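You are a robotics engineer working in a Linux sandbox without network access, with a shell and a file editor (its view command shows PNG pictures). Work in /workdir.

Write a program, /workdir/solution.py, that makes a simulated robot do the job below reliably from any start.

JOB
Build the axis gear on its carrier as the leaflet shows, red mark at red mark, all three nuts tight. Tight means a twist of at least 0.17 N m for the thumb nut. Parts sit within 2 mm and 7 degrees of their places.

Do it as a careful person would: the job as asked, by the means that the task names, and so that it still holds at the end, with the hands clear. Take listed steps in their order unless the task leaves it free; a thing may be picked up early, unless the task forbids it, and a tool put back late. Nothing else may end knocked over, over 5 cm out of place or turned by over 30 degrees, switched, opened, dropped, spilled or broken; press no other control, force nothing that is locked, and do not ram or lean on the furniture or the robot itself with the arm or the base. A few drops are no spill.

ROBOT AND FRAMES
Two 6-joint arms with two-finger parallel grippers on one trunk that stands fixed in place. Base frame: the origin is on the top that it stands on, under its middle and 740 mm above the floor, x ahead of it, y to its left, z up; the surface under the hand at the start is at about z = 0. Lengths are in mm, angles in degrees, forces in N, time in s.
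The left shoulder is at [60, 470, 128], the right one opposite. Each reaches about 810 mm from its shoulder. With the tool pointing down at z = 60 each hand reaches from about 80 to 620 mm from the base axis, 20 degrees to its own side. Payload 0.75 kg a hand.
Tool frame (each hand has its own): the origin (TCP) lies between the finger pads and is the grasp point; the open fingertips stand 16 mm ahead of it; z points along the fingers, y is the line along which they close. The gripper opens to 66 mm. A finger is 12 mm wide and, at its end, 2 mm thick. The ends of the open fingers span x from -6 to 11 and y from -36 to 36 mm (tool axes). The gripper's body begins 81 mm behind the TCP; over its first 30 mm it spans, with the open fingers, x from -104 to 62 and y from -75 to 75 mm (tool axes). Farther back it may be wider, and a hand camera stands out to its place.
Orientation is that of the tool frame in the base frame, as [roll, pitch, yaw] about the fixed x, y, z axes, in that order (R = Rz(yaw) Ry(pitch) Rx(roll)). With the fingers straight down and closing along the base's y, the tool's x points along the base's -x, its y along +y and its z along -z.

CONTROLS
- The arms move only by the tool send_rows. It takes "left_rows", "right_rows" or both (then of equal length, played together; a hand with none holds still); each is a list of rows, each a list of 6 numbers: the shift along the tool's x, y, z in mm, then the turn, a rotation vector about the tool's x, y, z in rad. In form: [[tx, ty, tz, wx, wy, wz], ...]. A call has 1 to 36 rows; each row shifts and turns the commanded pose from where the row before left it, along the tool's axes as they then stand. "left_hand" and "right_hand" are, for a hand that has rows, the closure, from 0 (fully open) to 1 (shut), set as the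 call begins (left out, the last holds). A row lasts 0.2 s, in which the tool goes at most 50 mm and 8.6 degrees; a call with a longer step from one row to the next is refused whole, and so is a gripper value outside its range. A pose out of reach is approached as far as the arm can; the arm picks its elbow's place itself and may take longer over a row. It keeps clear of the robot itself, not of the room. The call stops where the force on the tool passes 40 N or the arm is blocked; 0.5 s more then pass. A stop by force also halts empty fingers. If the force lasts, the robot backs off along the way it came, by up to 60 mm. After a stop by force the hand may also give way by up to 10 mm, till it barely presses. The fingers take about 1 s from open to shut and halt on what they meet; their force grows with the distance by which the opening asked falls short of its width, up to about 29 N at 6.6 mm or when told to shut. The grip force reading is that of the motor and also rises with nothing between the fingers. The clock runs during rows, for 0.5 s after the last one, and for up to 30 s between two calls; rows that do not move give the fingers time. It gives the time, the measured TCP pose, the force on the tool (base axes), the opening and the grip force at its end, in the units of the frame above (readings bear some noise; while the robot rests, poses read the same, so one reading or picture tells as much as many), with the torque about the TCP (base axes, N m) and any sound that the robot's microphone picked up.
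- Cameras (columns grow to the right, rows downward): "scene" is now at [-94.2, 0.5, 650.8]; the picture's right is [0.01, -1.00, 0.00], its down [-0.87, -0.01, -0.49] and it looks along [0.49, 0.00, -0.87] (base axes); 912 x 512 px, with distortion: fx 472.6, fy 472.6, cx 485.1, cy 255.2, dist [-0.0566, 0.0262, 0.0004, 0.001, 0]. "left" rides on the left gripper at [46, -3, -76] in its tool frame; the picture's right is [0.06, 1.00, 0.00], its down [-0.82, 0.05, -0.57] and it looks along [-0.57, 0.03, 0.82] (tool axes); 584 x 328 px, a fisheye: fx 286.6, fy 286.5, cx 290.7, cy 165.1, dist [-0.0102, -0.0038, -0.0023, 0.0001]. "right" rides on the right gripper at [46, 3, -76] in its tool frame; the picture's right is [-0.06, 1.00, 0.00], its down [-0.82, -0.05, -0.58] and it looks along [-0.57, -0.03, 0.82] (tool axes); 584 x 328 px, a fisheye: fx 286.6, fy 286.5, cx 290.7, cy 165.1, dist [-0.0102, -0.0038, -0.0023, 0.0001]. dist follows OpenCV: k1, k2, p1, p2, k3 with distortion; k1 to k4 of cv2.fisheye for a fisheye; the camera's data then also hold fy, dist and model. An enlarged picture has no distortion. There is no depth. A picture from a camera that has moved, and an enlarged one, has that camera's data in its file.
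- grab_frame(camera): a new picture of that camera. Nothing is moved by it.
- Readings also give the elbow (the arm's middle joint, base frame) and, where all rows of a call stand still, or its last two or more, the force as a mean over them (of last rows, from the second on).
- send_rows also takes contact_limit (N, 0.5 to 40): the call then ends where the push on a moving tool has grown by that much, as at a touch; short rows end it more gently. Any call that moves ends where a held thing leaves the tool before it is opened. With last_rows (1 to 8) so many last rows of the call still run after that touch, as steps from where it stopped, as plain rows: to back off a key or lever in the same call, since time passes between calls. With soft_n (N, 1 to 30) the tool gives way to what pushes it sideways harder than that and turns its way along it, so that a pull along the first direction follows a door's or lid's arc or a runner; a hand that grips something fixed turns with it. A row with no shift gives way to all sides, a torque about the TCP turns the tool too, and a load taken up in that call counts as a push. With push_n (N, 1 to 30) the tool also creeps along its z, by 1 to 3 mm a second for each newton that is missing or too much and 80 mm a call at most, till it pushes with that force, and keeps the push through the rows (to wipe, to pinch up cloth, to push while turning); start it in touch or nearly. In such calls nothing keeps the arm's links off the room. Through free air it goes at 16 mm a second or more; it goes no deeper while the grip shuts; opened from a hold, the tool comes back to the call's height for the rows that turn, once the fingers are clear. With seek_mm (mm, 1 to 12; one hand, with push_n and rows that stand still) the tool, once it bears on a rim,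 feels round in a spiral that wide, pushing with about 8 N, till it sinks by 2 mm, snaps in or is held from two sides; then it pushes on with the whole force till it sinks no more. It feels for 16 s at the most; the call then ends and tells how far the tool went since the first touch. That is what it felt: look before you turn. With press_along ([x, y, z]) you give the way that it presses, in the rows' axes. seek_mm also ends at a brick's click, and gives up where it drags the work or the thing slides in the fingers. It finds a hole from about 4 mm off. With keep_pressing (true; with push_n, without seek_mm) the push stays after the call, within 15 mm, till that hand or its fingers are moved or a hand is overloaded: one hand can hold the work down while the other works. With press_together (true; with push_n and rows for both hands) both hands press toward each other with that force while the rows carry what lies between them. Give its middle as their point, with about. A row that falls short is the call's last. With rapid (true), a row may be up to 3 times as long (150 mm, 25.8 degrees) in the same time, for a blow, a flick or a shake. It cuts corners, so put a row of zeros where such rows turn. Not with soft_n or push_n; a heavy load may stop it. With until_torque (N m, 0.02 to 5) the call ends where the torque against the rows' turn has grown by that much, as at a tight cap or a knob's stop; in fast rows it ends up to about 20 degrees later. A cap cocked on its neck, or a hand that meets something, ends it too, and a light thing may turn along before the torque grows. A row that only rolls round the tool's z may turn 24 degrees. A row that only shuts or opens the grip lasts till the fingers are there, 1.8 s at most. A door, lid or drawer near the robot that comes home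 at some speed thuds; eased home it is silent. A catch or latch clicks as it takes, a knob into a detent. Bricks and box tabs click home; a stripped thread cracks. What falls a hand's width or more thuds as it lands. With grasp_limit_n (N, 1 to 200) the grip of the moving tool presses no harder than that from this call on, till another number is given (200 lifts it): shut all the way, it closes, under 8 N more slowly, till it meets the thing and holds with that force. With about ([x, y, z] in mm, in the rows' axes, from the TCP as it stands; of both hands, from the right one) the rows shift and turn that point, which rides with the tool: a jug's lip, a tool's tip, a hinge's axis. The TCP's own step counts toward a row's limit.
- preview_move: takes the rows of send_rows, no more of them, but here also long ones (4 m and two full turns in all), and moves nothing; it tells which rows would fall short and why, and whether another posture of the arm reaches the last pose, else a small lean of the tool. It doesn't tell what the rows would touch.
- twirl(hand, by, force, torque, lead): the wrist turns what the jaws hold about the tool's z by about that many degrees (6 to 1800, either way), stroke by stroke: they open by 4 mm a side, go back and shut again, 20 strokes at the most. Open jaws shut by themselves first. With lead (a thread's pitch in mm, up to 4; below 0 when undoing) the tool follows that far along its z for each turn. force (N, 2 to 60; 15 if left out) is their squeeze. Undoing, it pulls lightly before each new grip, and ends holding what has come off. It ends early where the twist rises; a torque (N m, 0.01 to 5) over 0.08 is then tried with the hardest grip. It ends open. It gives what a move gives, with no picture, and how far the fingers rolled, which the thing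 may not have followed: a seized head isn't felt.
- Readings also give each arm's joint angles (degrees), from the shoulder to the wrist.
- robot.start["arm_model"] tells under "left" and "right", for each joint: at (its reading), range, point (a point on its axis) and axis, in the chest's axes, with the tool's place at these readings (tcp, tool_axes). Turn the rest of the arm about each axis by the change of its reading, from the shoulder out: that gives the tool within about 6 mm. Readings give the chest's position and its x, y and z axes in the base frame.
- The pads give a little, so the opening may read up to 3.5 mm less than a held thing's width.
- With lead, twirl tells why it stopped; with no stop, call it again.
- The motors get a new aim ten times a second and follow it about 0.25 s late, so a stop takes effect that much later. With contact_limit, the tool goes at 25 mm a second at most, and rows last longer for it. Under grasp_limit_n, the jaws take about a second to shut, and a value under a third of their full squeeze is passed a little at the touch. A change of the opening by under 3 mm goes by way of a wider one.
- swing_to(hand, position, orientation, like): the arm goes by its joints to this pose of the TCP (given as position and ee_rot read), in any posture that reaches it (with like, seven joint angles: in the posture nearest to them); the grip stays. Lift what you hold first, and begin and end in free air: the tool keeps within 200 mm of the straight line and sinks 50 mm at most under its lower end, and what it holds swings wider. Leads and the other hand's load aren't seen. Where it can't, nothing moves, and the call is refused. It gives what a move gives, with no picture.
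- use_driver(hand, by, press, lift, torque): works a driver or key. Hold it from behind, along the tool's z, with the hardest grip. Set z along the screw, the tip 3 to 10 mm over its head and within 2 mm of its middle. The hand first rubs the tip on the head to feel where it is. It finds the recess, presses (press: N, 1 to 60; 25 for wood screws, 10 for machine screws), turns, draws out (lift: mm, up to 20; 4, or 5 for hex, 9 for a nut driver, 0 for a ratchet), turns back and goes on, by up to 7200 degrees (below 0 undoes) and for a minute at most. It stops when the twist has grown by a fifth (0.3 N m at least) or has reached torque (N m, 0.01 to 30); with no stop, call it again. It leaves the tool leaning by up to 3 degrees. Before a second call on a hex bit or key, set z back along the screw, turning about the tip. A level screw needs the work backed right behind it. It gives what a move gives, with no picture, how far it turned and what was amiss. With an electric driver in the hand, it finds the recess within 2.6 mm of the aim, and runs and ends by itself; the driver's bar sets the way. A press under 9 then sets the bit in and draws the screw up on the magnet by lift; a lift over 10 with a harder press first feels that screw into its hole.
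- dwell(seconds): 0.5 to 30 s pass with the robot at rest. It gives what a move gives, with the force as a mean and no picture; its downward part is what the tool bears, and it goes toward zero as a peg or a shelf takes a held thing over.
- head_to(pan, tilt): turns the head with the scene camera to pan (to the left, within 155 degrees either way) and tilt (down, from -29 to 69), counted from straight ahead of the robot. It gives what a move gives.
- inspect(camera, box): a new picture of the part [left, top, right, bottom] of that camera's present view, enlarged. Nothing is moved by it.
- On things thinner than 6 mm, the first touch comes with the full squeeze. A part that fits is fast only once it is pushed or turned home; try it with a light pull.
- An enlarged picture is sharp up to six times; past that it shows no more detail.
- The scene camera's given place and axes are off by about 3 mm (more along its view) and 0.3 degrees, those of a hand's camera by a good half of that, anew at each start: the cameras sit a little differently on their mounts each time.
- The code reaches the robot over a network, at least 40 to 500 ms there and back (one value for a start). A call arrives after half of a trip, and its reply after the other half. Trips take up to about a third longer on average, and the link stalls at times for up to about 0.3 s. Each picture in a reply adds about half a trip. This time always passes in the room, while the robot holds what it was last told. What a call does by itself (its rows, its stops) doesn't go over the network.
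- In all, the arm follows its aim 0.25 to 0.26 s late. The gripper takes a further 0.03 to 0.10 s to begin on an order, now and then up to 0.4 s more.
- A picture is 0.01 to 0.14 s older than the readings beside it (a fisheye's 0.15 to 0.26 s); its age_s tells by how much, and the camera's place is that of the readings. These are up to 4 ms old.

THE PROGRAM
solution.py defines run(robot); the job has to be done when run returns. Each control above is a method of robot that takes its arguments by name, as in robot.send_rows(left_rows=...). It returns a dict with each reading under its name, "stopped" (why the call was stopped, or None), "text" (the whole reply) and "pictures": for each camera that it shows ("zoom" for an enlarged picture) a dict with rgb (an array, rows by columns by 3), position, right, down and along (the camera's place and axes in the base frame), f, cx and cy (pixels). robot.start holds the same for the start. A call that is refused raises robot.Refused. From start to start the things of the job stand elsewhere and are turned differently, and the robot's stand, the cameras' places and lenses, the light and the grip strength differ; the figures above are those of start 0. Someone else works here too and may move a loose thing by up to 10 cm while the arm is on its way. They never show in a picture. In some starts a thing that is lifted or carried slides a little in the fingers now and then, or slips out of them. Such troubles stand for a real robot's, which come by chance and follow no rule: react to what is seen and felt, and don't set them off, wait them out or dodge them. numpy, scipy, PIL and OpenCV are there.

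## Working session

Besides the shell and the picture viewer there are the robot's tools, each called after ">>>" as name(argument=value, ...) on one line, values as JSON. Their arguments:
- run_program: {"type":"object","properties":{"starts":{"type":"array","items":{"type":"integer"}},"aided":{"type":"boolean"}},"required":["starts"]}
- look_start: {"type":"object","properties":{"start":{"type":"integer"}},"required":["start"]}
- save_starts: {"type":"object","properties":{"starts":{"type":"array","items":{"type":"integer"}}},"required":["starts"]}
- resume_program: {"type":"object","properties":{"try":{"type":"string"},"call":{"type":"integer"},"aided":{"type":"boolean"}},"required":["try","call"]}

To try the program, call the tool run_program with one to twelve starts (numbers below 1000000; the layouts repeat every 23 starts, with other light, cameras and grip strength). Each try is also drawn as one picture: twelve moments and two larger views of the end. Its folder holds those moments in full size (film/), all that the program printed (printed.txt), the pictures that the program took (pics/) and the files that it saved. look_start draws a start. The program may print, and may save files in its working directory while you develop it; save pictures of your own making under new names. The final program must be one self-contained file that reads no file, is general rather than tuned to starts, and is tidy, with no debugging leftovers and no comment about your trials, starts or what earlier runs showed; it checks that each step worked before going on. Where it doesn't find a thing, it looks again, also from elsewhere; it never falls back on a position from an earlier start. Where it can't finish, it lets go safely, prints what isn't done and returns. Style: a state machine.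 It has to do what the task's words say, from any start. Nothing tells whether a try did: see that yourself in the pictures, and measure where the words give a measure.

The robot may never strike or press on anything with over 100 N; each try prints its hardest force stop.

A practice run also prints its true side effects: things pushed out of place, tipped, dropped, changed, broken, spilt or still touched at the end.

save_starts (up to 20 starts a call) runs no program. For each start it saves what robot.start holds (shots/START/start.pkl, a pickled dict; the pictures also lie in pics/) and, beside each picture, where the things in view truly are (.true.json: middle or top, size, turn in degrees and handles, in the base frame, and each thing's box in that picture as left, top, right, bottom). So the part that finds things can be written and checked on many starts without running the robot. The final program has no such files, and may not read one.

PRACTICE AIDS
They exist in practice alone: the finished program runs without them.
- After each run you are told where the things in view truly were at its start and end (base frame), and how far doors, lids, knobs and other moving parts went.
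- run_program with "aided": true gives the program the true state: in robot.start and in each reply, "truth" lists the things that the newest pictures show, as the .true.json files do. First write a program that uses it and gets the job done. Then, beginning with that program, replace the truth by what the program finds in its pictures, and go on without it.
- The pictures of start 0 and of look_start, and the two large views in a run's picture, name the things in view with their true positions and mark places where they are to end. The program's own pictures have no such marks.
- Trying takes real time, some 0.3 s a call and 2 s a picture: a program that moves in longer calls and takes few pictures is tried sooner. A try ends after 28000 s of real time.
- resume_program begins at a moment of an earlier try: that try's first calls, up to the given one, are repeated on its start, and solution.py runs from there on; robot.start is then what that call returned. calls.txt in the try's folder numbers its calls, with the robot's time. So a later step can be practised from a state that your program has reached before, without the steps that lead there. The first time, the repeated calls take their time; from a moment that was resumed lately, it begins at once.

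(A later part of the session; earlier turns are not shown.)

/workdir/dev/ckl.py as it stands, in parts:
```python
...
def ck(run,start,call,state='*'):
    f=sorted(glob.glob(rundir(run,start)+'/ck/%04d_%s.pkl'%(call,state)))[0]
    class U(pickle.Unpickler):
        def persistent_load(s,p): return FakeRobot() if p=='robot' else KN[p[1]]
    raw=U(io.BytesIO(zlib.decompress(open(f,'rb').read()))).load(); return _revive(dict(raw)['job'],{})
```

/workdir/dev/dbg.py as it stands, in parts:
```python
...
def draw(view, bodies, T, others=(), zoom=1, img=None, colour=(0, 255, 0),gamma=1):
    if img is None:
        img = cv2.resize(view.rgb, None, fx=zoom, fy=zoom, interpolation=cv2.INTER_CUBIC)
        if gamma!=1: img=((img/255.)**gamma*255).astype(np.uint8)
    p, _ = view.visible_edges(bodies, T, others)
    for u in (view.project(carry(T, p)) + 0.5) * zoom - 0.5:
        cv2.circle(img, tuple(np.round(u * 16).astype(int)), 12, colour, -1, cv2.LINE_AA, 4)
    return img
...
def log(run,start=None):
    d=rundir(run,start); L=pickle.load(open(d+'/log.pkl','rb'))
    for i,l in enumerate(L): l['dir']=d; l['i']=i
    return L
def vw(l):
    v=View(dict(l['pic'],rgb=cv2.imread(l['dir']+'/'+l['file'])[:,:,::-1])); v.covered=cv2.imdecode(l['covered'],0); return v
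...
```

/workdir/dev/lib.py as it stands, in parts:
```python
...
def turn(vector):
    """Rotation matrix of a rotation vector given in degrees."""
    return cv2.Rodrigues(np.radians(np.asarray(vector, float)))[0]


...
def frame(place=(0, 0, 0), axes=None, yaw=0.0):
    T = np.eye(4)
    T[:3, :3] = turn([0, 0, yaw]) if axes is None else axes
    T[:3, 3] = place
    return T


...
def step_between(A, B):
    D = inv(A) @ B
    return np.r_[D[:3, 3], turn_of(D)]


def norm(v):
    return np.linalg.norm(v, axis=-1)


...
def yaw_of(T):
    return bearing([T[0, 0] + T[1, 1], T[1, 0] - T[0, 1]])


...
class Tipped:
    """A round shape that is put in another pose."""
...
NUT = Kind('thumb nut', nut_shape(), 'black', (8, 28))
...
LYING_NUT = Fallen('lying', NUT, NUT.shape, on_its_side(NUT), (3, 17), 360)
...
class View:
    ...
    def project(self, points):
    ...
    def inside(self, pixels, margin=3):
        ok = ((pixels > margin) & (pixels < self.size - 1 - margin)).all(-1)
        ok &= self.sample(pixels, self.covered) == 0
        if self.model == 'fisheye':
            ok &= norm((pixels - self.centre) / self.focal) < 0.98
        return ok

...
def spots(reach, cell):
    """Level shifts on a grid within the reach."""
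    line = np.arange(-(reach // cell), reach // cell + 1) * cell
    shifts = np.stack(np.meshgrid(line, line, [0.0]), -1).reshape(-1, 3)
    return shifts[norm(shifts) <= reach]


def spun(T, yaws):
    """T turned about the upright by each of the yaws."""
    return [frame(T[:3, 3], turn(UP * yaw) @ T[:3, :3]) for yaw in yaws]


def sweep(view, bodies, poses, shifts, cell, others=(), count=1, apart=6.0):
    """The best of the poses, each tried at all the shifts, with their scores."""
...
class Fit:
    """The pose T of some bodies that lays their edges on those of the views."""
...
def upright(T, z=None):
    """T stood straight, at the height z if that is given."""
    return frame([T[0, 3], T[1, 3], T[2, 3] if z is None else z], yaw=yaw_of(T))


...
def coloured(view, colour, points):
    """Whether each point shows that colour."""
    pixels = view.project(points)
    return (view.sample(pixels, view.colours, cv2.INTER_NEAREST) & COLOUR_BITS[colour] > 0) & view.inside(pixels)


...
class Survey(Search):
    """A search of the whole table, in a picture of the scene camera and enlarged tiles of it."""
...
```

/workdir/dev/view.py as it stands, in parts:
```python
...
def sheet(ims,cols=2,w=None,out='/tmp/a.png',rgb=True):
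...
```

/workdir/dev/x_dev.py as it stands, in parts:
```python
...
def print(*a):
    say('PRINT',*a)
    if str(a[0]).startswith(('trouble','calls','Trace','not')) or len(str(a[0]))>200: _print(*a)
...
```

```bash
cd /workdir/dev; cat mk.py x_dev.py build.py ckl.py dbg.py sm.py x_exp5.py; ls ../runs | tail -30; ls ../runs/021_start135
```

```text
"""python mk.py [RUN[_START] CALL] [--stop EXPR] [--at STATE] [--x file]: dev build, optionally resuming a checkpoint"""
import sys,glob,re,argparse,build
ap=argparse.ArgumentParser(); ap.add_argument('run',nargs='?'); ap.add_argument('call',nargs='?',type=int); ap.add_argument('--stop'); ap.add_argument('--at'); ap.add_argument('--x'); a=ap.parse_args()
s=build.source(); open('/workdir/dev/lib.py','w').write(s)
job=s[s.index('    # states'):]; job=job[:job.index('\ndef run(')] if '\ndef run(' in job else job
states=sorted(set(re.findall(r'def (\w+)\(self\):',job))&set(re.findall(r'self\.(\w+)\b(?![(.\[])',s)+['begin']))
ck=None
if a.run:
    r=a.run.split('_'); d=sorted(glob.glob('/workdir/runs/%03d_start%s'%(int(r[0]),r[1] if len(r)>1 else '*')))[0]
    ck=sorted(glob.glob(d+'/ck/%04d_*.pkl'%a.call),key=lambda f:__import__('os').path.getmtime(f))[0]; print(ck)
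s+='\n\nSTATES=%r\nRESUME=%r\nAT=%r\n'%(states,ck,a.at)+('STOP=lambda job,name: %s\n'%a.stop if a.stop else '')
if a.x: s+=open('/workdir/dev/'+a.x).read()
s+=open('/workdir/dev/x_dev.py').read()
open('/workdir/solution.py','w').write(s); compile(s,'s','exec'); print(states)
# ---- dev harness: logs, checkpoints
import pickle,time,os,sys,json,traceback,zlib,io
np.set_printoptions(suppress=True,linewidth=200,precision=2)
LOG=[]; OUT=open('trace.txt','w'); CTX={}
_print=print
def print(*a):
    say('PRINT',*a)
    if str(a[0]).startswith(('trouble','calls','Trace','not')) or len(str(a[0]))>200: _print(*a)
def say(*a): _print('[%d %.0f]'%(CTX['robot'].n,CTX['robot'].t),*a,file=OUT,flush=True)
class Spy:
    def __init__(s,r,n): s.r=r; s.n=n; s.start=r.start; s.Refused=r.Refused; s.t=0
    def __getattr__(s,k):
        def f(**a):
            s.n+=1; rep=getattr(s.r,k)(**a); s.t=rep.get('t',s.t) or s.t
            odd=[x for x in a if x in('push_n','seek_mm','contact_limit')]
            if k not in('dwell','send_rows','inspect','grab_frame','swing_to','head_to') or rep['stopped'] or odd or any(w in rep['text'] for w in('ound','short','reach')): say('  TEXT',k,rep['stopped'],'|',brief(rep['text']))
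            return rep
        return f
def brief(t): return ' / '.join(l for l in t.splitlines() if not l.startswith(('t:','left_','right_','chest','head pan')))[:600]
def keep(tag,view,**k):
    os.makedirs('v',exist_ok=True); name='v/%04d_%s.jpg'%(len(LOG),tag.replace(' ','_')); cv2.imwrite(name,view.rgb[:,:,::-1],[cv2.IMWRITE_JPEG_QUALITY,97,cv2.IMWRITE_JPEG_SAMPLING_FACTOR,cv2.IMWRITE_JPEG_SAMPLING_FACTOR_444])
    view.entry=dict(tag=tag,file=name,call=CTX['robot'].n,fits=[],covered=cv2.imencode('.png',view.covered)[1],pic=dict(f=view.focal[0],fy=view.focal[1],cx=view.centre[0],cy=view.centre[1],model=view.model,dist=view.dist,position=view.T[:3,3],right=view.T[:3,0],down=view.T[:3,1],along=view.T[:3,2]),**k)
    LOG.append(view.entry)
KINDS={k.name:k for k in list(globals().values()) if isinstance(k,Kind)}; SHN={id(k.shape):n for n,k in KINDS.items()}
def wrapm(cls,name,after):
    old=getattr(cls,name)
    def new(self,*a,**k):
        r=old(self,*a,**k); after(self,r,*a,**k); return r
    new.__name__=name; setattr(cls,name,new)
def _look(self,v,*a,**k): keep(CTX.get('state','')+'_'+CTX.get('kind',''),v,tool=self.pose,q=self.q,width=self.width,side=self.side); say('  look',len(LOG)-1)
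wrapm(Arm,'look',_look)
def _fit(self,r,views,bodies,start,spread,others=(),*a,**k):
    e=getattr(views[0],'entry',None)
    if e is not None:
        e['fits'].append(dict(bodies=[(SHN.get(id(s)),T) for s,T in bodies],others=[(SHN.get(id(s)),T) for s,T in others],start=start,T=self.T,share=self.share,spread=spread))
        if not CTX.get('mute'): say('    fit',SHN.get(id(bodies[0][0])),'share %.2f n %d'%(self.share,self.count),step_between(start,self.T))
wrapm(Fit,'__init__',_fit)
def _miss(self,r,p): say('  miss',r,'dq',self.q-self.aim,'F',np.array(self.reply[self.side+'_contact_force']))
wrapm(Arm,'miss',_miss)
wrapm(Arm,'grip',lambda self,r,o,**k:say('  grip',o,'->',self.width,self.reply[self.side+'_grip_force']))
class P(pickle.Pickler):
    def persistent_id(s,o): return 'robot' if isinstance(o,Spy) else ('kind',o.name) if isinstance(o,Kind) else None
    def reducer_override(s,o):
        if type(o).__name__ in CLASSES and not isinstance(o,type): return (dict,([('__cls__',type(o).__name__)],),None,None,iter(o.__dict__.items()))
        return NotImplemented
def _fs(self,T): say('  SEAT',self.kind.name,step_between(self.plan.goal,T[0]) if T else None)
wrapm(Job,'find_at_seat',_fs)
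def _sv(self,r,room,whole,tiles):
    for v in [whole]+tiles: keep('survey',v)
wrapm(Survey,'__init__',_sv)
wrapm(Survey,'find_parts',lambda self,r,w:say('  FOUND',' | '.join('%s %.0f %.0f %.0f s%.2f'%(t.kind.name,*t.place,t.score) for t in self.room.loose),'|| rest',' '.join('%s %.2f'%(t.kind.name,t.score) for t in sorted(r,key=lambda t:-t.score) if not any(map(t.clashes,self.room.loose)))[:150]))
CLASSES=('Job','Arm','Room','Thing','Plan','Grip')
def revive(o,memo):
    if id(o) in memo: return memo[id(o)]
    if isinstance(o,dict) and '__cls__' in o:
        x=memo[id(o)]=object.__new__(globals()[o['__cls__']]); x.__dict__.update({k:revive(v,memo) for k,v in o.items() if k!='__cls__'}); return x
    if type(o) is list: x=memo[id(o)]=[]; x.extend(revive(v,memo) for v in o); return x
    if type(o) is tuple: return tuple(revive(v,memo) for v in o)
    return o
def load_job(path,spy):
    class U(pickle.Unpickler):
        def persistent_load(s,p): return spy if p=='robot' else KINDS[p[1]]
    raw=U(io.BytesIO(zlib.decompress(open(path,'rb').read()))).load(); d=dict(raw); d['job']=revive(raw['job'],{}); return d
def checkpoint(job,name):
    os.makedirs('ck',exist_ok=True)
    for a in job.arms:
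        a.reply={k:v for k,v in a.reply.items() if k!='pictures'}; a.lens=dict(a.lens,rgb=np.zeros_like(a.lens['rgb']))
    b=io.BytesIO(); P(b).dump(dict(job=job,state=name,n=job.robot.n)); open('ck/%04d_%s.pkl'%(job.robot.n,name),'wb').write(zlib.compress(b.getvalue(),1))
def enter(job,name):
    CTX['state']=name; CTX['kind']=job.steps[0][0].name if job.steps else ''
    p=job.plan
    say('==',name,CTX['kind'],*( (p.arm.side,'lean',p.grip.lean,'cost %.1f'%p.cost,'relay %s'%p.rest.place if p.rest else '',p.part.kind.name,p.part.place) if name=='approach' else ()))
    checkpoint(job,name); pickle.dump(LOG,open('log.pkl','wb'))
    if CTX.get('stop') and CTX['stop'](job,name): raise SystemExit
def instrument(names):
    for n in names:
        def mk(n,old):
            def new(self,*a): enter(self,n); return old(self,*a)
            new.__name__=n; return new
        setattr(Job,n,mk(n,getattr(Job,n)))
import inspect as _i
instrument(STATES)
def run(robot):
    spy=CTX['robot']=Spy(robot,0); CTX['stop']=globals().get('STOP'); t0=time.time()
    try:
        if RESUME:
            d=load_job(RESUME,spy); job=d['job']; spy.n=d['n']; state=getattr(job,globals().get('AT') or d['state'])
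            for k,v in Job.__dict__.get('DEFAULTS',{}).items(): job.__dict__.setdefault(k,v)
            if 'PATCH' in globals(): PATCH(job)
        else:
            job=Job(spy); state=job.begin
            if 'PATCH0' in globals(): PATCH0(job)
        job.run(state)
    except SystemExit: pass
    except Exception: say(traceback.format_exc()); print(traceback.format_exc()[-400:])
    pickle.dump(LOG,open('log.pkl','wb')); print('calls',spy.n,'real %.0f s'%(time.time()-t0),'left',len(job.steps))

_bf=best_fit
def best_fit(view,kind,poses,*a):
    CTX['mute']=1; f=_bf(view,kind,poses,*a); CTX['mute']=0; e=getattr(view,'entry',None)
    if e is not None:
        F=e['fits'][-4:]; n=[x for x in F if x['bodies'][0][0]==kind.name and x['T'] is not f.T]; e['fits']=[x for x in e['fits'] if not any(x is y for y in n)]; e['fits'][-1]['start']=poses[0]
        say('    best',kind.name,'share %.2f n %d'%(f.share,f.count),step_between(poses[0],f.T),'rivals',' '.join('%.2f@%.0f'%(x['share'],norm(x['T'][:3,3]-f.T[:3,3])) for x in n if norm(x['T'][:3,3]-f.T[:3,3])>.7))
    return f

_follow=Arm.follow
def follow(arm,path,*a,**k):
    ok=_follow(arm,path,*a,**k)
    if CTX.get('state') in('tighten','screw'): say('   ','turn' if arm.closure==1 else 'back','pos',arm.pose[:3,3],'d',arm.pose[:3,3]-arm.pose_at(path[-1])[:3,3],'q6 %.1f/%.1f'%(arm.q[5],path[-1][5]),'w',arm.width,'Fz',arm.push,'Tz',arm.reply[arm.side+'_torque'][2])
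    return ok
Arm.follow=follow
wrapm(Job,'over_the_stud',lambda self,r:say('  STUD',r,(inv(self.seen)@self.arm.pose@self.held)[:3,3]-self.steps[0][1]))
_rel=Job.release
def release(self):
    if self.kind is NUT: say('TWISTS',np.array(self.twists))
    return _rel(self)
Job.release=release
import glob,sys
def source(): return '\n\n'.join(open(f).read() for f in sorted(glob.glob('/workdir/src/*.py')))
if __name__=='__main__':
    s=source(); open('/workdir/dev/lib.py','w').write(s)
    for f in sys.argv[1:]: s+='\n\n'+open('/workdir/dev/'+f).read()
    open('/workdir/solution.py','w').write(s); compile(s,'s','exec'); print(len(s.splitlines()),'lines')
"""offline loader of checkpoints: from ckl import *; job=ck(run,start,call)"""
import glob,io,zlib,pickle,build
open('/workdir/dev/lib.py','w').write(build.source())
from dbg import *
class FakeRobot:
    Refused=KeyError; n=0
def _revive(o,memo):
    if id(o) in memo: return memo[id(o)]
    if isinstance(o,dict) and '__cls__' in o:
        x=memo[id(o)]=object.__new__(getattr(lib,o['__cls__'])); x.__dict__.update({k:_revive(v,memo) for k,v in o.items() if k!='__cls__'}); return x
    if type(o) is list: x=memo[id(o)]=[]; x.extend(_revive(v,memo) for v in o); return x
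    if type(o) is tuple: return tuple(_revive(v,memo) for v in o)
    return o
def ck(run,start,call,state='*'):
    f=sorted(glob.glob(rundir(run,start)+'/ck/%04d_%s.pkl'%(call,state)))[0]
    class U(pickle.Unpickler):
        def persistent_load(s,p): return FakeRobot() if p=='robot' else KN[p[1]]
    raw=U(io.BytesIO(zlib.decompress(open(f,'rb').read()))).load(); return _revive(dict(raw)['job'],{})
import pickle,glob,json,numpy as np,cv2
from view import sheet,load
import lib; from lib import *
np.set_printoptions(suppress=True,linewidth=200,precision=2)
def draw(view, bodies, T, others=(), zoom=1, img=None, colour=(0, 255, 0),gamma=1):
    if img is None:
        img = cv2.resize(view.rgb, None, fx=zoom, fy=zoom, interpolation=cv2.INTER_CUBIC)
        if gamma!=1: img=((img/255.)**gamma*255).astype(np.uint8)
    p, _ = view.visible_edges(bodies, T, others)
    for u in (view.project(carry(T, p)) + 0.5) * zoom - 0.5:
        cv2.circle(img, tuple(np.round(u * 16).astype(int)), 12, colour, -1, cv2.LINE_AA, 4)
    return img
def truth(k): return json.load(open(f'/workdir/shots/{k%23}/pics/000_scene.true.json'))['things']
def rundir(run,start=None): return sorted(glob.glob(f'/workdir/runs/{run:03d}_start{"*" if start is None else start}'))[0]
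def log(run,start=None):
    d=rundir(run,start); L=pickle.load(open(d+'/log.pkl','rb'))
    for i,l in enumerate(L): l['dir']=d; l['i']=i
    return L
def vw(l):
    v=View(dict(l['pic'],rgb=cv2.imread(l['dir']+'/'+l['file'])[:,:,::-1])); v.covered=cv2.imdecode(l['covered'],0); return v
def shade(v,img=None):
    img=(v.rgb if img is None else img).copy(); m=cv2.resize(v.covered,img.shape[1::-1])
    cv2.drawContours(img,cv2.findContours(m,cv2.RETR_LIST,cv2.CHAIN_APPROX_SIMPLE)[0],-1,(255,0,255),1); return img
def scatter(x,y,c,title,yr=None,w=330,h=280):
    im=np.full((h,w,3),255,np.uint8); x=np.array(x,float); y=np.array(y,float); x0,x1=x.min(),x.max()+1e-9; y0,y1=yr or (y.min(),y.max())
    P=lambda a,b:(int(35+(a-x0)/(x1-x0)*(w-45)),int(h-20-(b-y0)/(y1-y0)*(h-40)))
    for g in np.linspace(y0,y1,11): cv2.line(im,P(x0,g),P(x1,g),(215,)*3); cv2.putText(im,'%.1f'%g,(0,P(0,g)[1]+4),0,.38,(0,0,0))
    for a,b,k in zip(x,y,c): cv2.circle(im,P(a,b),2,k,-1)
    cv2.putText(im,'%s  x %.2f..%.2f'%(title,x0,x1),(35,12),0,.42,(0,0,0)); return im
KN={x.name:x for x in vars(lib).values() if isinstance(x,Kind)}
def named(L): return [(KN[n].shape,T) for n,T in L if n]
def show(run,start,ids,cols=3,w=500,fits=True,gamma=1):
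    L=log(run,start); ims=[]
    for i in ids:
        v=vw(L[i]); img=shade(v); img=((img/255.)**gamma*255).astype(np.uint8)
        for f,c in zip(L[i]['fits'][-3:] if fits else [],[(0,255,0),(255,255,0),(0,255,255)]): img=draw(v,named(f['bodies']),f['T'],named(f['others']),img=img,colour=c)
        cv2.putText(img,'%d %s'%(i,L[i]['tag']),(5,20),0,.7,(255,255,255),2); ims.append(img)
    sheet(ims,cols,w)
def show2(items,cols=3,w=560,gamma=.8,last=2,start=False):
    ims=[]
    for run,st,ids in items:
        L=log(run,st)
        for i in ids:
            v=vw(L[i]); img=shade(v); img=((img/255.)**gamma*255).astype(np.uint8)
            for f in L[i]['fits'][-last:] if last else []:
                base=f['bodies'][0][0]=='base'; img=draw(v,named(f['bodies']),f['T'],named(f['others']),img=img,colour=(0,255,255) if base else (0,255,0))
                if start and not base: img=draw(v,named(f['bodies']),f['start'],named(f['others']),img=img,colour=(255,0,0))
            cv2.putText(img,'%d/%d %s'%(st,i,L[i]['tag']),(5,20),0,.7,(255,255,255),2); ims.append(img)
    sheet(ims,cols,w)
"""python sm.py RUN: one summary per start"""
import sys,glob,re
for d in sorted(glob.glob('/workdir/runs/%03d_start*'%int(sys.argv[1])),key=lambda d:int(d.split('start')[-1])):
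    L=(open(d+'/trace.txt').read().splitlines() if __import__('os').path.exists(d+'/trace.txt') else ['none']) or ['none']; n=int(d.split('start')[-1]); print('--',n,'layout',n%23,L[-1][:90],'| twists',[l.split('TWISTS')[1].strip() for l in L if 'TWISTS' in l],'relays',sum('relay' in l for l in L))
    st=''
    for l in L:
        if '] ==' in l: st=l.split('==')[1][:40]
        if 'PRINT trouble' in l or 'Traceback' in l or 'STUD False' in l or 'ound' in l and 'TEXT' in l: print('    ',l[:150],'<',st)
import os
START=int(os.getcwd().split('start')[-1])
DROPS={125:(PIN,NUT),126:(PIN,SLEEVE),130:(PIN,NUT),133:(PIN,COVER),135:(NUT,PIN),136:(PIN,SLEEVE)}
BLIND={135:COVER,136:NUT,133:BLACK_CAM}
def PATCH0(job):
    old=Job.bring; done=set()
    def bring(self):
        if self.kind in DROPS.get(START,()) and self.kind not in done:
            done.add(self.kind); arm=self.arm; T=reachable_height(arm,arm.pose_at(arm.aim),arm.pose[2,3]+64); T=clear_of_pole(T)
            arm.go(arm.path([reachable_height(arm,arm.pose_at(arm.aim),T[2,3]),T],20.0)); arm.open_to(40); d=unit((self.room.base.place-T[:3,3])*[1,1,0])
            arm.follow(arm.path([frame(d*25)@T],12.0)); arm.grip(0); say('dropped',self.kind.name); raise Trouble('injected drop')
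        return old(self)
    bring.__name__='bring'; Job.bring=bring
    if START in BLIND:
        fp=Survey.find_parts
        def find_parts(s,w):
            r=fp(s,w); k=BLIND[START]; mine=[t for t in s.room.loose if t.kind is k and not s.room.on_base(t)]
            if mine: t=min(mine,key=lambda t:t.place[1]); s.room.loose.remove(t); say('blinded',k.name,t.place)
            return r
        Survey.find_parts=find_parts
018_start4
018_start6
019_start100
019_start101
019_start102
019_start103
019_start104
019_start105
019_start106
019_start107
019_start108
019_start109
019_start110
019_start111
020_start115
020_start117
020_start120
020_start122
020_start124
020_start127
020_start128
020_start129
021_start120
021_start122
021_start125
021_start126
021_start130
021_start133
021_start135
021_start136
calls.txt
ck
film
film.png
log.pkl
pics
printed.txt
solution.py
trace.txt
v
```

View /workdir/runs/021_start130/film.png

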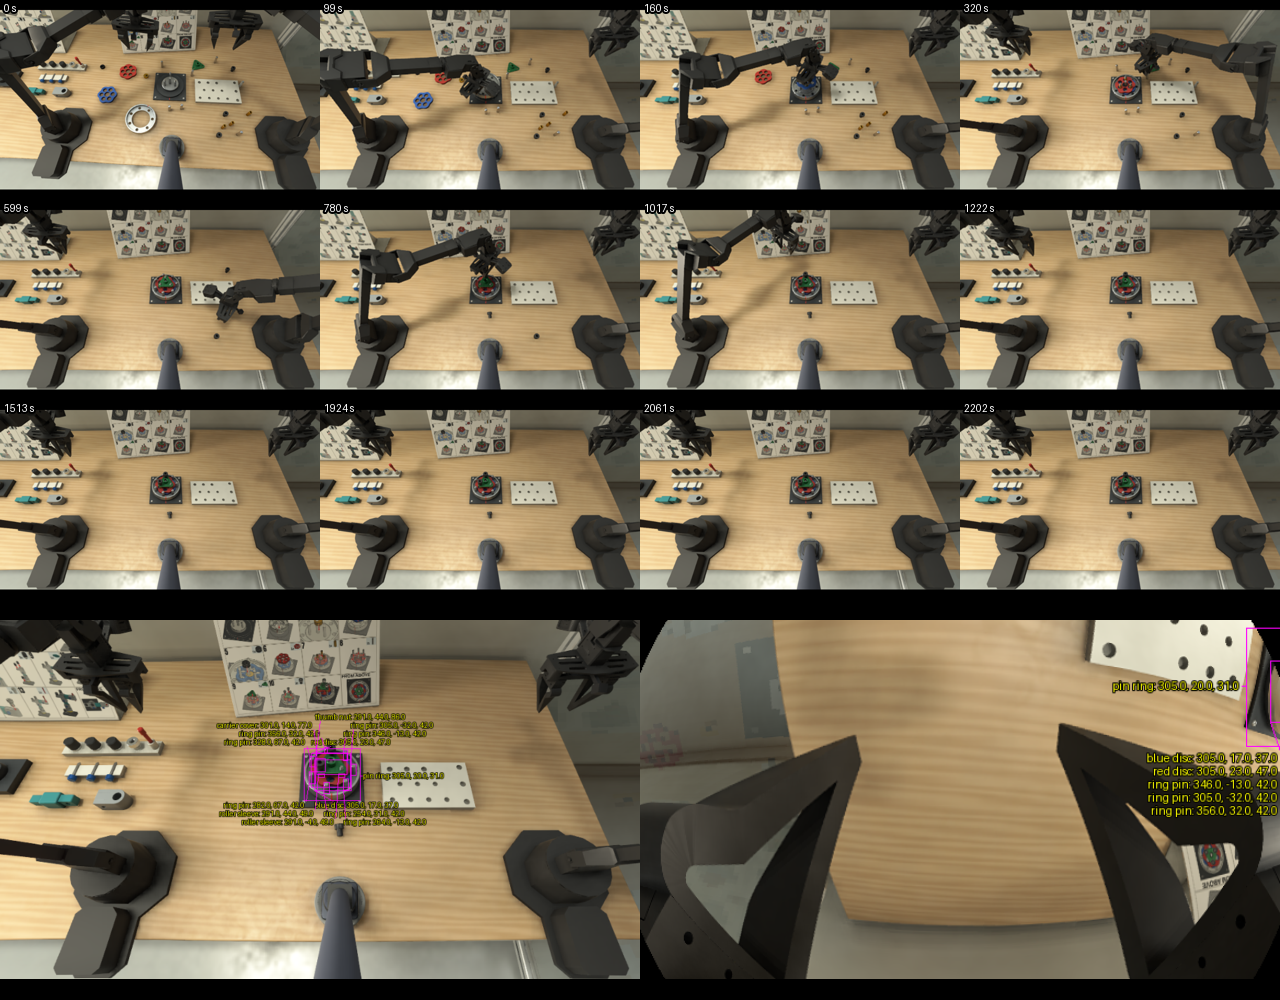

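```bash
cd /workdir/dev; python sm.py 21; grep -n "dropped\|FOUND\|trouble" ../runs/021_start130/trace.txt | cut -c1-260 | head -40
```

```text
-- 120 layout 5 [587 1129] PRINT calls 587 real 1454 s left 0 | twists ['[0.17 0.15 0.26]', '[]', '[]', '[0.13 0.17 0.15]', '[0.12 0.13 0.18]'] relays 2
     [470 896] PRINT trouble: the thumb nut is not between the fingers <  tighten thumb nut
     [474 901] PRINT trouble: the thumb nut sits badly <  check thumb nut
     [488 927] PRINT trouble: the thumb nut is not between the fingers <  tighten thumb nut
     [492 932] PRINT trouble: the thumb nut sits badly <  check thumb nut
-- 122 layout 7 [588 1042] PRINT calls 588 real 1415 s left 0 | twists ['[0.23]', '[0.27]', '[0.12 0.17 0.19]'] relays 2
     [54 84] PRINT trouble: the left arm was stopped: stopped in row 9 (left hand): the held thing left the tool; the commanded pose is now the measured on <  bring ring
     [184 296] PRINT trouble: the sleeve is not seen in the hand <  bring sleeve
     [339 543] PRINT trouble: the right arm was stopped: stopped in row 8 (right hand): the held thing left the tool; the commanded pose is now the measure <  bring pin
-- 125 layout 10 [891 1571] PRINT calls 891 real 2109 s left 1 | twists ['[0.18 0.16 0.13]', '[0.2]'] relays 13
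     [58 101] PRINT trouble: the ring is not seen in the hand <  bring ring
     [59 106] PRINT trouble: the left arm was stopped: stopped in row 14 (left hand): the held thing left the tool; the commanded pose is now the measured  <  set_down ring
     [83 156] PRINT trouble: the left arm was stopped: stopped in row 10 (left hand): the held thing left the tool; the commanded pose is now the measured  <  bring ring
     [124 245] PRINT trouble: the left arm was stopped: stopped in row 9 (left hand): the held thing left the tool; the commanded pose is now the measured  <  insert ring
     [270 510] PRINT trouble: injected drop <  grasp pin
     [309 578] PRINT trouble: the right arm was stopped: stopped in row 9 (right hand): the held thing left the tool; the commanded pose is now the measure <  bring pin
     [419 784] PRINT trouble: the right arm was stopped: stopped in row 10 (right hand): the held thing left the tool; the commanded pose is now the measur <  bring pin
     [473 882] PRINT trouble: the right arm was stopped: stopped in row 11 (right hand): the held thing left the tool; the commanded pose is now the measur <  bring pin
     [533 981] PRINT trouble: injected drop <  grasp thumb nut
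     [665 1268] PRINT trouble: the grip missed the inverted thumb nut <  grasp thumb nut
     [697 1325] PRINT trouble: the right arm was stopped: None <  grasp thumb nut
     [719 1355] PRINT trouble: the right arm was stopped: None <  grasp thumb nut
     [741 1384] PRINT trouble: the right arm was stopped: None <  grasp thumb nut
     [763 1414] PRINT trouble: the right arm was stopped: None <  grasp thumb nut
     [785 1444] PRINT trouble: the right arm was stopped: None <  grasp thumb nut
     [807 1473] PRINT trouble: the right arm was stopped: None <  grasp thumb nut
     [829 1503] PRINT trouble: the right arm was stopped: None <  grasp thumb nut
     [851 1533] PRINT trouble: the right arm was stopped: None <  grasp thumb nut
     [873 1564] PRINT trouble: the right arm was stopped: None <  grasp thumb nut
-- 126 layout 11 [666 1204] PRINT calls 666 real 1569 s left 0 | twists ['[0.25]', '[0.18 0.24]', '[0.19 0.18 0.21]'] relays 5
     [148 235] PRINT trouble: injected drop <  grasp sleeve
     [248 403] PRINT trouble: injected drop <  grasp pin
     [340 555] PRINT trouble: a pose is out of reach <  insert pin
     [349 570] PRINT trouble: the pin is not where it was <  approach pin left lean 0 cost 1.5  pin 
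     [498 830]   STUD False [-0.38  1.59  6.54] <  insert thumb nut
-- 130 layout 15 [1647 2198] PRINT calls 1647 real 2695 s left 1 | twists ['[0.27]', '[0.25]'] relays 4
     [201 326] PRINT trouble: injected drop <  grasp pin
     [388 629] PRINT trouble: injected drop <  grasp thumb nut
     [424 685] PRINT trouble: the thumb nut is not seen in the hand <  bring thumb nut
     [492 833] PRINT trouble: the thumb nut is not where it was <  approach thumb nut left lean 0 cost 1.5
     [560 961] PRINT trouble: no thumb nut can be taken <  choose thumb nut
     [679 1098] PRINT trouble: no thumb nut can be taken <  choose thumb nut
     [798 1234] PRINT trouble: no thumb nut can be taken <  choose thumb nut
     [917 1372] PRINT trouble: no thumb nut can be taken <  choose thumb nut
     [1036 1508] PRINT trouble: no thumb nut can be taken <  choose thumb nut
     [1155 1644] PRINT trouble: no thumb nut can be taken <  choose thumb nut
     [1274 1782] PRINT trouble: no thumb nut can be taken <  choose thumb nut
     [1393 1920] PRINT trouble: no thumb nut can be taken <  choose thumb nut
     [1512 2057] PRINT trouble: no thumb nut can be taken <  choose thumb nut
     [1631 2194] PRINT trouble: no thumb nut can be taken <  choose thumb nut
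-- 133 layout 18 [679 1175] PRINT calls 679 real 1615 s left 0 | twists ['[0.22]', '[0.3]', '[0.19 0.2 ]'] relays 4
     [101 161] PRINT trouble: no black cam can be taken <  choose black cam
     [242 375] PRINT trouble: injected drop <  grasp pin
     [436 694] PRINT trouble: injected drop <  grasp cover
-- 135 layout 20 [1189 1662] PRINT calls 1189 real 2031 s left 19 | twists [] relays 0
     [56 97] PRINT trouble: the left arm was stopped: stopped in row 21 (left hand): the held thing left the tool; the commanded pose is now the measured o <  bring ring
     [171 256] PRINT trouble: no ring can be taken <  choose ring
     [284 413] PRINT trouble: no ring can be taken <  choose ring
     [397 570] PRINT trouble: no ring can be taken <  choose ring
     [510 728] PRINT trouble: no ring can be taken <  choose ring
     [623 886] PRINT trouble: no ring can be taken <  choose ring
     [736 1042] PRINT trouble: no ring can be taken <  choose ring
     [849 1196] PRINT trouble: no ring can be taken <  choose ring
     [962 1350] PRINT trouble: no ring can be taken <  choose ring
     [1075 1506] PRINT trouble: no ring can be taken <  choose ring
-- 136 layout 21 [309 495] PRINT calls 309 real 798 s left 12 | twists [] relays 1
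     [93 144] PRINT trouble: the left arm was stopped: stopped in row 8 (left hand): the held thing left the tool; the commanded pose is now the measured o <  bring blue disc
     [171 265] PRINT trouble: injected drop <  grasp sleeve
     [234 370] PRINT trouble: the right arm was stopped: None <  set_down sleeve
     [240 380] PRINT trouble: the right arm was stopped: None <  set_down sleeve
     [246 390] PRINT trouble: the right arm was stopped: None <  set_down sleeve
     [252 400] PRINT trouble: the right arm was stopped: None <  set_down sleeve
     [258 410] PRINT trouble: the right arm was stopped: None <  set_down sleeve
     [264 420] PRINT trouble: the right arm was stopped: None <  set_down sleeve
     [270 430] PRINT trouble: the right arm was stopped: None <  set_down sleeve
     [276 440] PRINT trouble: the right arm was stopped: None <  set_down sleeve
     [282 450] PRINT trouble: the right arm was stopped: None <  set_down sleeve
     [288 460] PRINT trouble: the right arm was stopped: None <  set_down sleeve
     [294 470] PRINT trouble: the right arm was stopped: None <  set_down sleeve
     [300 480] PRINT trouble: the right arm was stopped: None <  set_down sleeve
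72:[19 8]   FOUND blue disc 241 331 0 s0.94 | red disc 386 252 0 s0.93 | ring 121 145 0 s0.90 | cover 447 -122 0 s0.85 | black cam 414 401 0 s0.84 | sleeve 99 -221 0 s0.84 | sleeve 167 -346 0 s0.83 | sleeve 115 -258 0 s0.83 | gold cam 361 152 0 s0.81 | thumb n
309:[201 326] dropped pin
310:[201 326] PRINT trouble: injected drop
360:[217 331]   FOUND cover 447 -122 0 s0.86 | thumb nut 61 -196 0 s0.80 | pin 71 -283 0 s0.78 | thumb nut 160 -236 0 s0.77 | thumb nut 421 -308 0 s0.77 | pin 472 -219 0 s0.74 | pin 428 71 0 s0.73 | pin 183 -36 0 s0.72 | pin 173 19 0 s0.70 | pin 321 -332 0 s0.
594:[388 629] dropped thumb nut
595:[388 629] PRINT trouble: injected drop
619:[404 634]   FOUND thumb nut 61 -196 0 s0.79 | thumb nut 421 -308 0 s0.77 || rest 
643:[424 685] PRINT trouble: the thumb nut is not seen in the hand
748:[492 833] PRINT trouble: the thumb nut is not where it was
772:[508 840]   FOUND thumb nut 114 52 0 s0.80 | lying thumb nut 22 -38 0 s0.41 || rest 
872:[560 961] PRINT trouble: no thumb nut can be taken
892:[576 966]   FOUND  || rest 
944:[679 1098] PRINT trouble: no thumb nut can be taken
963:[695 1102]   FOUND  || rest 
1013:[798 1234] PRINT trouble: no thumb nut can be taken
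1031:[814 1238]   FOUND  || rest 
1083:[917 1372] PRINT trouble: no thumb nut can be taken
1104:[933 1376]   FOUND  || rest 
1153:[1036 1508] PRINT trouble: no thumb nut can be taken
1172:[1052 1512]   FOUND  || rest 
1220:[1155 1644] PRINT trouble: no thumb nut can be taken
1239:[1171 1648]   FOUND  || rest 
1287:[1274 1782] PRINT trouble: no thumb nut can be taken
1306:[1290 1786]   FOUND  || rest 
1352:[1393 1920] PRINT trouble: no thumb nut can be taken
1371:[1409 1924]   FOUND  || rest 
1423:[1512 2057] PRINT trouble: no thumb nut can be taken
1443:[1528 2061]   FOUND  || rest 
1493:[1631 2194] PRINT trouble: no thumb nut can be taken
1512:[1647 2198]   FOUND lying thumb nut 22 -38 0 s0.41 || rest 
```

```bash
cd /workdir/dev; cat t20.py | head -50; cat t35.py; cat view.py | head -30; python - <<'E'
from ckl import *
L=log(21,130)
print([(l['i'],l['tag'],l['call']) for l in L if 490<l['call']<700])
E
```

```text
from dbg import *
import sys,time,os
def pics(run,start,first):
    d=rundir(run,start); out=[]
    for k in range(first,first+13):
        f=glob.glob(d+'/pics/%03d_*.png'%k)[0]; j=json.load(open(f[:-3]+'json')); j['rgb']=cv2.imread(f)[:,:,::-1]; out.append(View(j))
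    return out
def rep(room,found): print('  ',' | '.join('%s %.0f %.0f s%.2f'%(t.kind.name,*t.place[:2],t.score) for t in room.loose if t.kind in FALLEN or t.kind is NUT or t.score<.6),'n',len(room.loose),'|| rest',' '.join('%s %.0f %.0f %.2f'%(t.kind.name,*t.place[:2],t.score) for t in sorted(found,key=lambda t:-t.score) if not any(map(t.clashes,room.loose)))[:200])
W=[k for k,_ in STEPS]
for a in sys.argv[1:]:
    room=Room(); t=time.time()
    if a=='x': V=pics(15,4,128)
    elif a[0]=='d': V=[vw(l) for l in log(15,int(a[1:])) if l['tag'].startswith('after')][:13]
    else: V=[View(p) for p in pickle.load(open(f'/workdir/runs/009_start{a}/pics.pkl','rb'))]
    S=Survey(room,V[0],V[1:]); f=S.find_parts(W); S.find_strangers(); print(a,'%.0fs'%(time.time()-t)); rep(room,f)
    pickle.dump(([(t.kind.name,t.T) for t in [room.base]],[(t.kind.name,t.T) for t in room.fixtures],[(t.kind.name,t.T) for t in room.loose],room.strangers),open(f'/tmp/room_{a}.pkl','wb'))
from t33 import *
for name,V,places in cases():
    room=Room(); S=Survey(room,V[0],V[1:]); f=S.find_parts([k for k,_ in STEPS])
    print(name,' | '.join('%s %.0f %.0f y%.0f s%.2f'%(t.kind.name,*t.place[:2],yaw_of(t.T),t.score) for t in room.loose if t.kind in FALLEN),'n',len(room.loose),'|| streaks',[(t.kind.name,*t.place[:2].round()) for t in f if abs(t.score-.53)<1e-6])
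job=ck(20,122,389,'search'); L=log(20,122); ims=[]
for i in (133,134,135,136):
    v=vw(L[i]); job.room.loose=[t for t in job.room.loose if t.kind.part is not PIN]; n=len(job.room.loose); Glance(job.room,v).find_part(PIN)
    print(i,[(t.kind.name,t.place,yaw_of(t.T),t.score) for t in job.room.loose[n:]]); img=shade(v)
    for t in job.room.loose[n:]: img=draw(v,t.kind.body,t.T,img=img)
    g=((v.colours&COLOUR_BITS['grey'])>0); w=((v.colours&COLOUR_BITS['wood'])>0); ims+=[img,np.dstack([g*255,w*120,(~g&~w)*255]).astype(np.uint8)]
sheet(ims,4,380)
import numpy as np, cv2, pickle
def load(run): 
    import glob
    return pickle.load(open(glob.glob(f'/workdir/runs/{run:03d}_*/log.pkl')[0],'rb'))
def sheet(ims,cols=2,w=None,out='/tmp/a.png',rgb=True):
    ims=[im[:,:,::-1] if rgb else im for im in ims]
    if w: ims=[cv2.resize(im,(w,int(im.shape[0]*w/im.shape[1])),interpolation=cv2.INTER_AREA if w<im.shape[1] else cv2.INTER_CUBIC) for im in ims]
    W=max(i.shape[1] for i in ims); R=[]
    for j in range(0,len(ims),cols):
        row=ims[j:j+cols]; H=max(i.shape[0] for i in row); o=np.zeros((H,W*cols,3),np.uint8)
        for k,i in enumerate(row): o[:i.shape[0],k*W:k*W+i.shape[1]]=i
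        R.append(o)
    cv2.imwrite(out,np.vstack(R))
[(131, 'approach_thumb nut', 492), (132, 'survey', 508), (133, 'survey', 508), (134, 'survey', 508), (135, 'survey', 508), (136, 'survey', 508), (137, 'survey', 508), (138, 'survey', 508), (139, 'survey', 508), (140, 'survey', 508), (141, 'survey', 508), (142, 'survey', 508), (143, 'survey', 508), (144, 'survey', 508), (145, 'approach_thumb nut', 511), (146, 'bring_thumb nut', 516), (147, 'insert_thumb nut', 519), (148, 'insert_thumb nut', 522), (149, 'check_thumb nut', 560), (150, 'survey', 576), (151, 'survey', 576), (152, 'survey', 576), (153, 'survey', 576), (154, 'survey', 576), (155, 'survey', 576), (156, 'survey', 576), (157, 'survey', 576), (158, 'survey', 576), (159, 'survey', 576), (160, 'survey', 576), (161, 'survey', 576), (162, 'survey', 576), (163, 'search_thumb nut', 579), (164, 'search_thumb nut', 582), (165, 'search_thumb nut', 585), (166, 'search_thumb nut', 589), (167, 'search_thumb nut', 592), (168, 'search_thumb nut', 596), (169, 'search_thumb nut', 599), (170, 'search_thumb nut', 602), (171, 'search_thumb nut', 606), (172, 'search_thumb nut', 610), (173, 'search_thumb nut', 613), (174, 'search_thumb nut', 617), (175, 'search_thumb nut', 620), (176, 'search_thumb nut', 623), (177, 'search_thumb nut', 627), (178, 'search_thumb nut', 630), (179, 'search_thumb nut', 633), (180, 'search_thumb nut', 637), (181, 'search_thumb nut', 640), (182, 'search_thumb nut', 644), (183, 'search_thumb nut', 647), (184, 'search_thumb nut', 651), (185, 'search_thumb nut', 654), (186, 'search_thumb nut', 658), (187, 'search_thumb nut', 661), (188, 'search_thumb nut', 665), (189, 'search_thumb nut', 669), (190, 'search_thumb nut', 673), (191, 'search_thumb nut', 676), (192, 'search_thumb nut', 679), (193, 'survey', 695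), (194, 'survey', 695), (195, 'survey', 695), (196, 'survey', 695), (197, 'survey', 695), (198, 'survey', 695), (199, 'survey', 695), (200, 'survey', 695), (201, 'survey', 695), (202, 'survey', 695), (203, 'survey', 695), (204, 'survey', 695), (205, 'survey', 695), (206, 'search_thumb nut', 698)]
```

```bash
cd /workdir/dev; cat > t40.py <<'E'
from ckl import *
L=log(21,130)
P=np.array([165,0,10.])
ims=[]
for i in list(range(150,193)):
    v=vw(L[i]); px=v.project(P)
    if v.inside(px[None],20)[0] :
        r=int(45*v.focal[0]/norm(P-v.T[:3,3])); x,y=px.astype(int)
        im=v.rgb[max(0,y-r):y+r,max(0,x-r):x+r].copy(); im=cv2.resize(im,(400,400),interpolation=cv2.INTER_CUBIC); cv2.putText(im,str(i),(5,20),0,.7,(255,255,255),2); ims.append(im)
sheet(ims,4,400)
E
python t40.py
```

```text
(no output)
```

View /tmp/a.png

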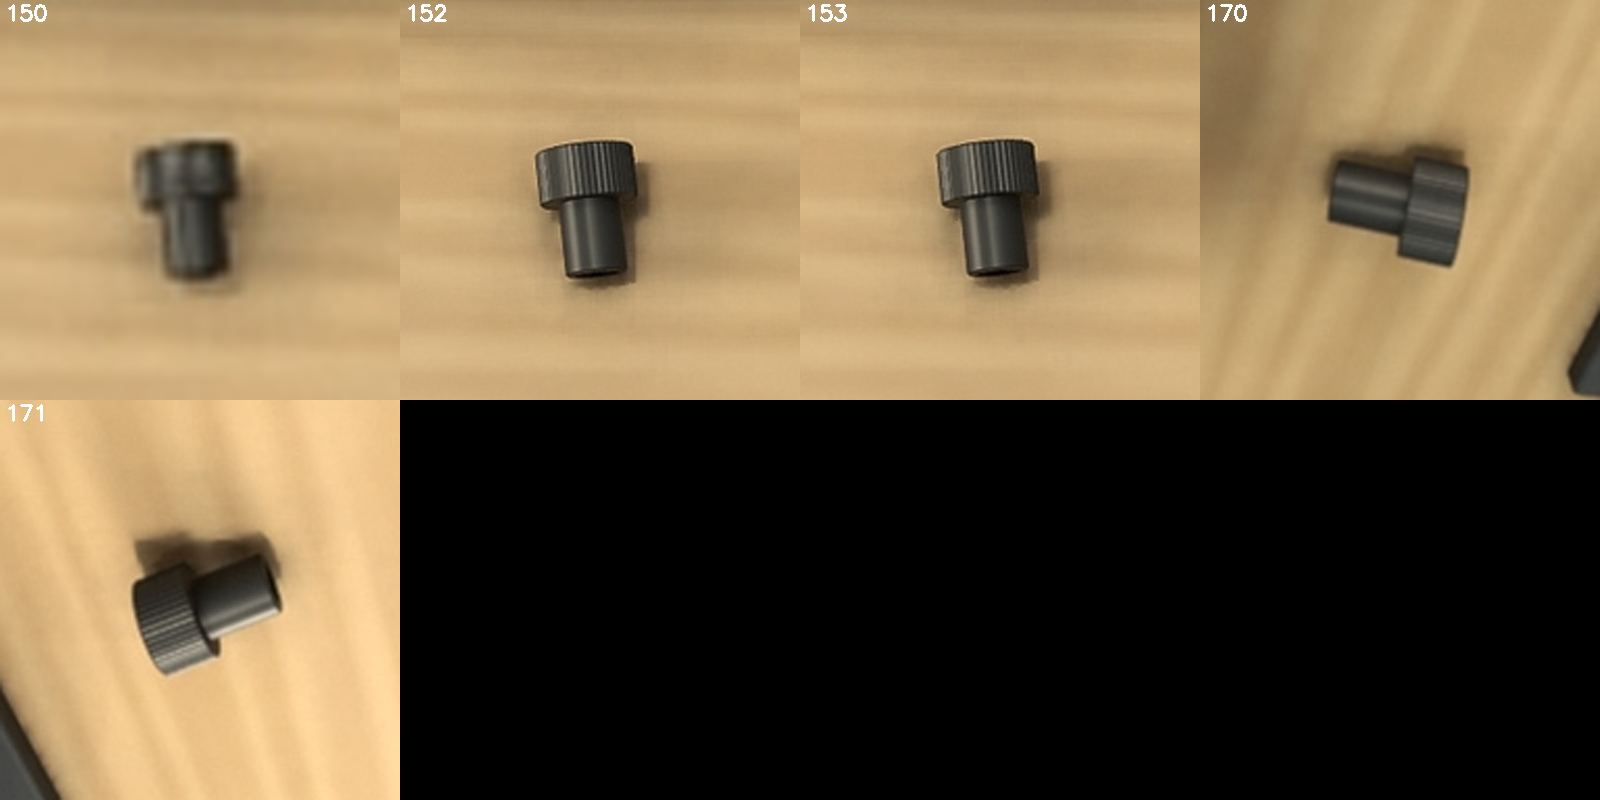

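```bash
cd /workdir/dev; cat t33.py | head -30; cat > t41.py <<'E'
from ckl import *
L=log(21,130); job=ck(21,130,576,'*'); room=job.room
V=[vw(L[i]) for i in range(150,163)]
room.camera_error=np.eye(4)   # logged views are corrected already
S=Survey(room,V[0],V[1:])
k=LYING_NUT; print(k.radius,k.height)
yaws=np.arange(0,k.period,min(30,300/k.radius))
ims=[]
for view,places in zip(S.views,S.shares):
    places=places[coloured(view,k.colour,places+k.face[0])]
    places=places[coloured(view,k.colour,places[:,None]+k.face[::2]).mean(1)>.55]
    near=places[norm(places-[165,0,0])<40]
    if len(near):
        print(len(places),len(near),near.mean(0))
        for sc,T in sweep(view,k.body,spun(frame(),yaws),places,1.5,count=8,apart=k.radius*1.5):
            print('  %.2f'%sc,T[:3,3],yaw_of(T))
            if norm(T[:2,3]-[165,0])<30:
                n=sweep(view,k.body,spun(T,yaws),spots(6,1),1); print('   near',n[0][0],n[0][1][:3,3],yaw_of(n[0][1]))
                fit=Fit([view],k.body,n[0][1],[3,3,.3,.1,.1,8],widths=(1.5,.7)); print('   fit',fit.share,fit.T[:3,3],yaw_of(fit.T),sweep(view,k.body,[upright(fit.T,0)],spots(0,1),1))
                f6=Fit([view],k.body,n[0][1],[3,3,3,.1,15,8],widths=(2,1.5,.7,.4)); print('   fit6',f6.share,step_between(fit.T,f6.T))
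                px=view.project(T[:3,3]).astype(int)*4
                for F in (fit,f6): ims.append(draw(view,k.body,F.T,zoom=4)[px[1]-250:px[1]+250,px[0]-250:px[0]+250])
sheet(ims,4,400)
E
python t41.py
```

```text
from ckl import *
def pics(run,start,first):
    d=rundir(run,start); out=[]
    for k in range(first,first+13):
        f=glob.glob(d+'/pics/%03d_*.png'%k)[0]; j=json.load(open(f[:-3]+'json')); j['rgb']=cv2.imread(f)[:,:,::-1]; out.append(View(j))
    return out
def cases():
    yield 'x',pics(15,4,128),[(385,-423),(444,-443)]
    yield 'd2',[vw(l) for l in log(15,2) if l['tag'].startswith('after')][:13],[(189,239),(357,-349),(390,-146)]
    yield 'd5',[vw(l) for l in log(15,5) if l['tag'].startswith('after')][:13],[(140,-336),(316,276),(164,147)]
    yield '122',[vw(l) for l in log(20,122) if l['tag']=='survey'][-13:],[(69,-52)]
if __name__=='__main__':
  ims=[]
  for name,V,places in cases():
    room=Room(); S=Survey(room,V[0],V[1:])
    for p in places:
        P=np.array([*p,6.]); v=min(S.views,key=lambda v:np.abs(v.project(P)/v.size-.5).max()); u=v.project(P).astype(int)
        crop=lambda im:cv2.resize(cv2.getRectSubPix(im,(150,150),(float(u[0]),float(u[1]))),(300,300),interpolation=cv2.INTER_CUBIC)
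        g=((v.colours&COLOUR_BITS['grey'])>0); w=((v.colours&COLOUR_BITS['wood'])>0)
        m=np.dstack([g*255,w*120,(~g&~w)*255]).astype(np.uint8)
        img=v.rgb.copy()
        for kind in (LYING_PIN,):
            r=sweep(v,kind.body,spun(frame([*p,0]),range(0,180,3)),spots(10,1),1)
            fit=Fit([v],kind.body,r[0][1],[3,3,.3,.1,.1,8],widths=(1.5,.7)); T=upright(fit.T,0)
            sc=sweep(v,kind.body,[T],spots(0,1),1)[0][0]
            print(name,p,'sweep %.2f share %.2f score %.2f face %.2f'%(r[0][0],fit.share,sc,coloured(v,'grey',carry(T,kind.face)).mean()),T[:2,3],yaw_of(T))
            img=draw(v,kind.body,T,img=img)
        ims+=[crop(v.rgb),crop(m),crop(img)]
  sheet(ims,6,250)
17.34741506204856 21.79416400349239
194 43 [162.35  -2.14   0.  ]
  0.37 [160.09  -0.75   0.  ] 0.0
   near 0.4047740684037985 [161.09   0.25   0.  ] 0.0
   fit 0.450993513619835 [160.41   0.21   0.01] 3.8800257066906925 [(np.float64(0.4122777707798335), array([[  1.  ,  -0.07,   0.  , 160.41],
       [  0.07,   1.  ,   0.  ,   0.21],
       [  0.  ,   0.  ,   1.  ,   0.  ],
       [  0.  ,   0.  ,   0.  ,   1.  ]]))]
   fit6 0.3445215998547491 [-0.22  0.04  0.53  0.   -0.08 -0.17]
  0.35 [ 22.39 -38.2    0.  ] 86.46821411920862
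  0.18 [ 38.85 -15.73   0.  ] 138.3491425907338
873 70 [161.69   3.57   0.  ]
  0.40 [161.58   0.75   0.  ] 0.0
   near 0.4300353772853924 [160.58   0.75   0.  ] 0.0
   fit 0.399148120225148 [160.29   1.02   0.  ] -1.1719004600713692 [(np.float64(0.4051452327281636), array([[  1.  ,   0.02,   0.  , 160.29],
       [ -0.02,   1.  ,   0.  ,   1.02],
       [  0.  ,   0.  ,   1.  ,   0.  ],
       [  0.  ,   0.  ,   0.  ,   1.  ]]))]
   fit6 0.3339711490318629 [ 0.39 -0.13  0.55  0.02 -2.27 -0.6 ]
  0.38 [ 20.89 -36.7    0.  ] 86.46821411920862
  0.29 [22.39 -9.74  0.  ] -83.30171481853242
  0.29 [20.89 24.72  0.  ] 86.46821411920862
  0.17 [44.84  3.75  0.  ] 0.0
```

```bash
cd /workdir/dev; cat > t42.py <<'E'
from ckl import *
L=log(21,130)
ims=[]
for i in (152,170,171):
    v=vw(L[i])
    for tilt in (0,-13.5):
        T0=frame([160,0,0]); 
        pose=frame([-14,0,0])@frame([0,0,6.95 if tilt else 10.9],turn([0,90+tilt,0]))
        body=[(Tipped(NUT.shape,pose),np.eye(4))]
        n=sweep(v,body,spun(T0,range(-20,21,4)),spots(9,1),1)
        f=Fit([v],body,n[0][1],[3,3,2,.1,.1,8],widths=(2,1.5,.7,.4))
        print(i,tilt,'%.2f'%n[0][0],'share %.2f'%f.share,f.T[:3,3],yaw_of(f.T),'%.2f'%sweep(v,body,[f.T],spots(0,1),1)[0][0])
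        px=v.project(np.array([160,0,10.])).astype(int)*4
        im=draw(v,body,f.T,zoom=4); ims.append(cv2.getRectSubPix(im,(500,500),(float(px[0]),float(px[1]))))
sheet(ims,3,450)
E
python t42.py
```

```text
152 0 0.47 share 0.37 [160.14   2.34   0.07] 5.797159159441174 0.47
152 -13.5 0.52 share 0.58 [162.74   2.63   0.86] 6.147391647798858 0.56
170 0 0.41 share 0.29 [161.03   5.24   0.16] 3.8539786860200147 0.43
170 -13.5 0.53 share 0.55 [163.74   1.02   1.16] 5.130848562580122 0.53
171 0 0.44 share 0.30 [160.92  -5.81   1.12] -5.923944077315365 0.32
171 -13.5 0.59 share 0.58 [163.54   1.15  -0.27] 6.2192377214599075 0.62
```

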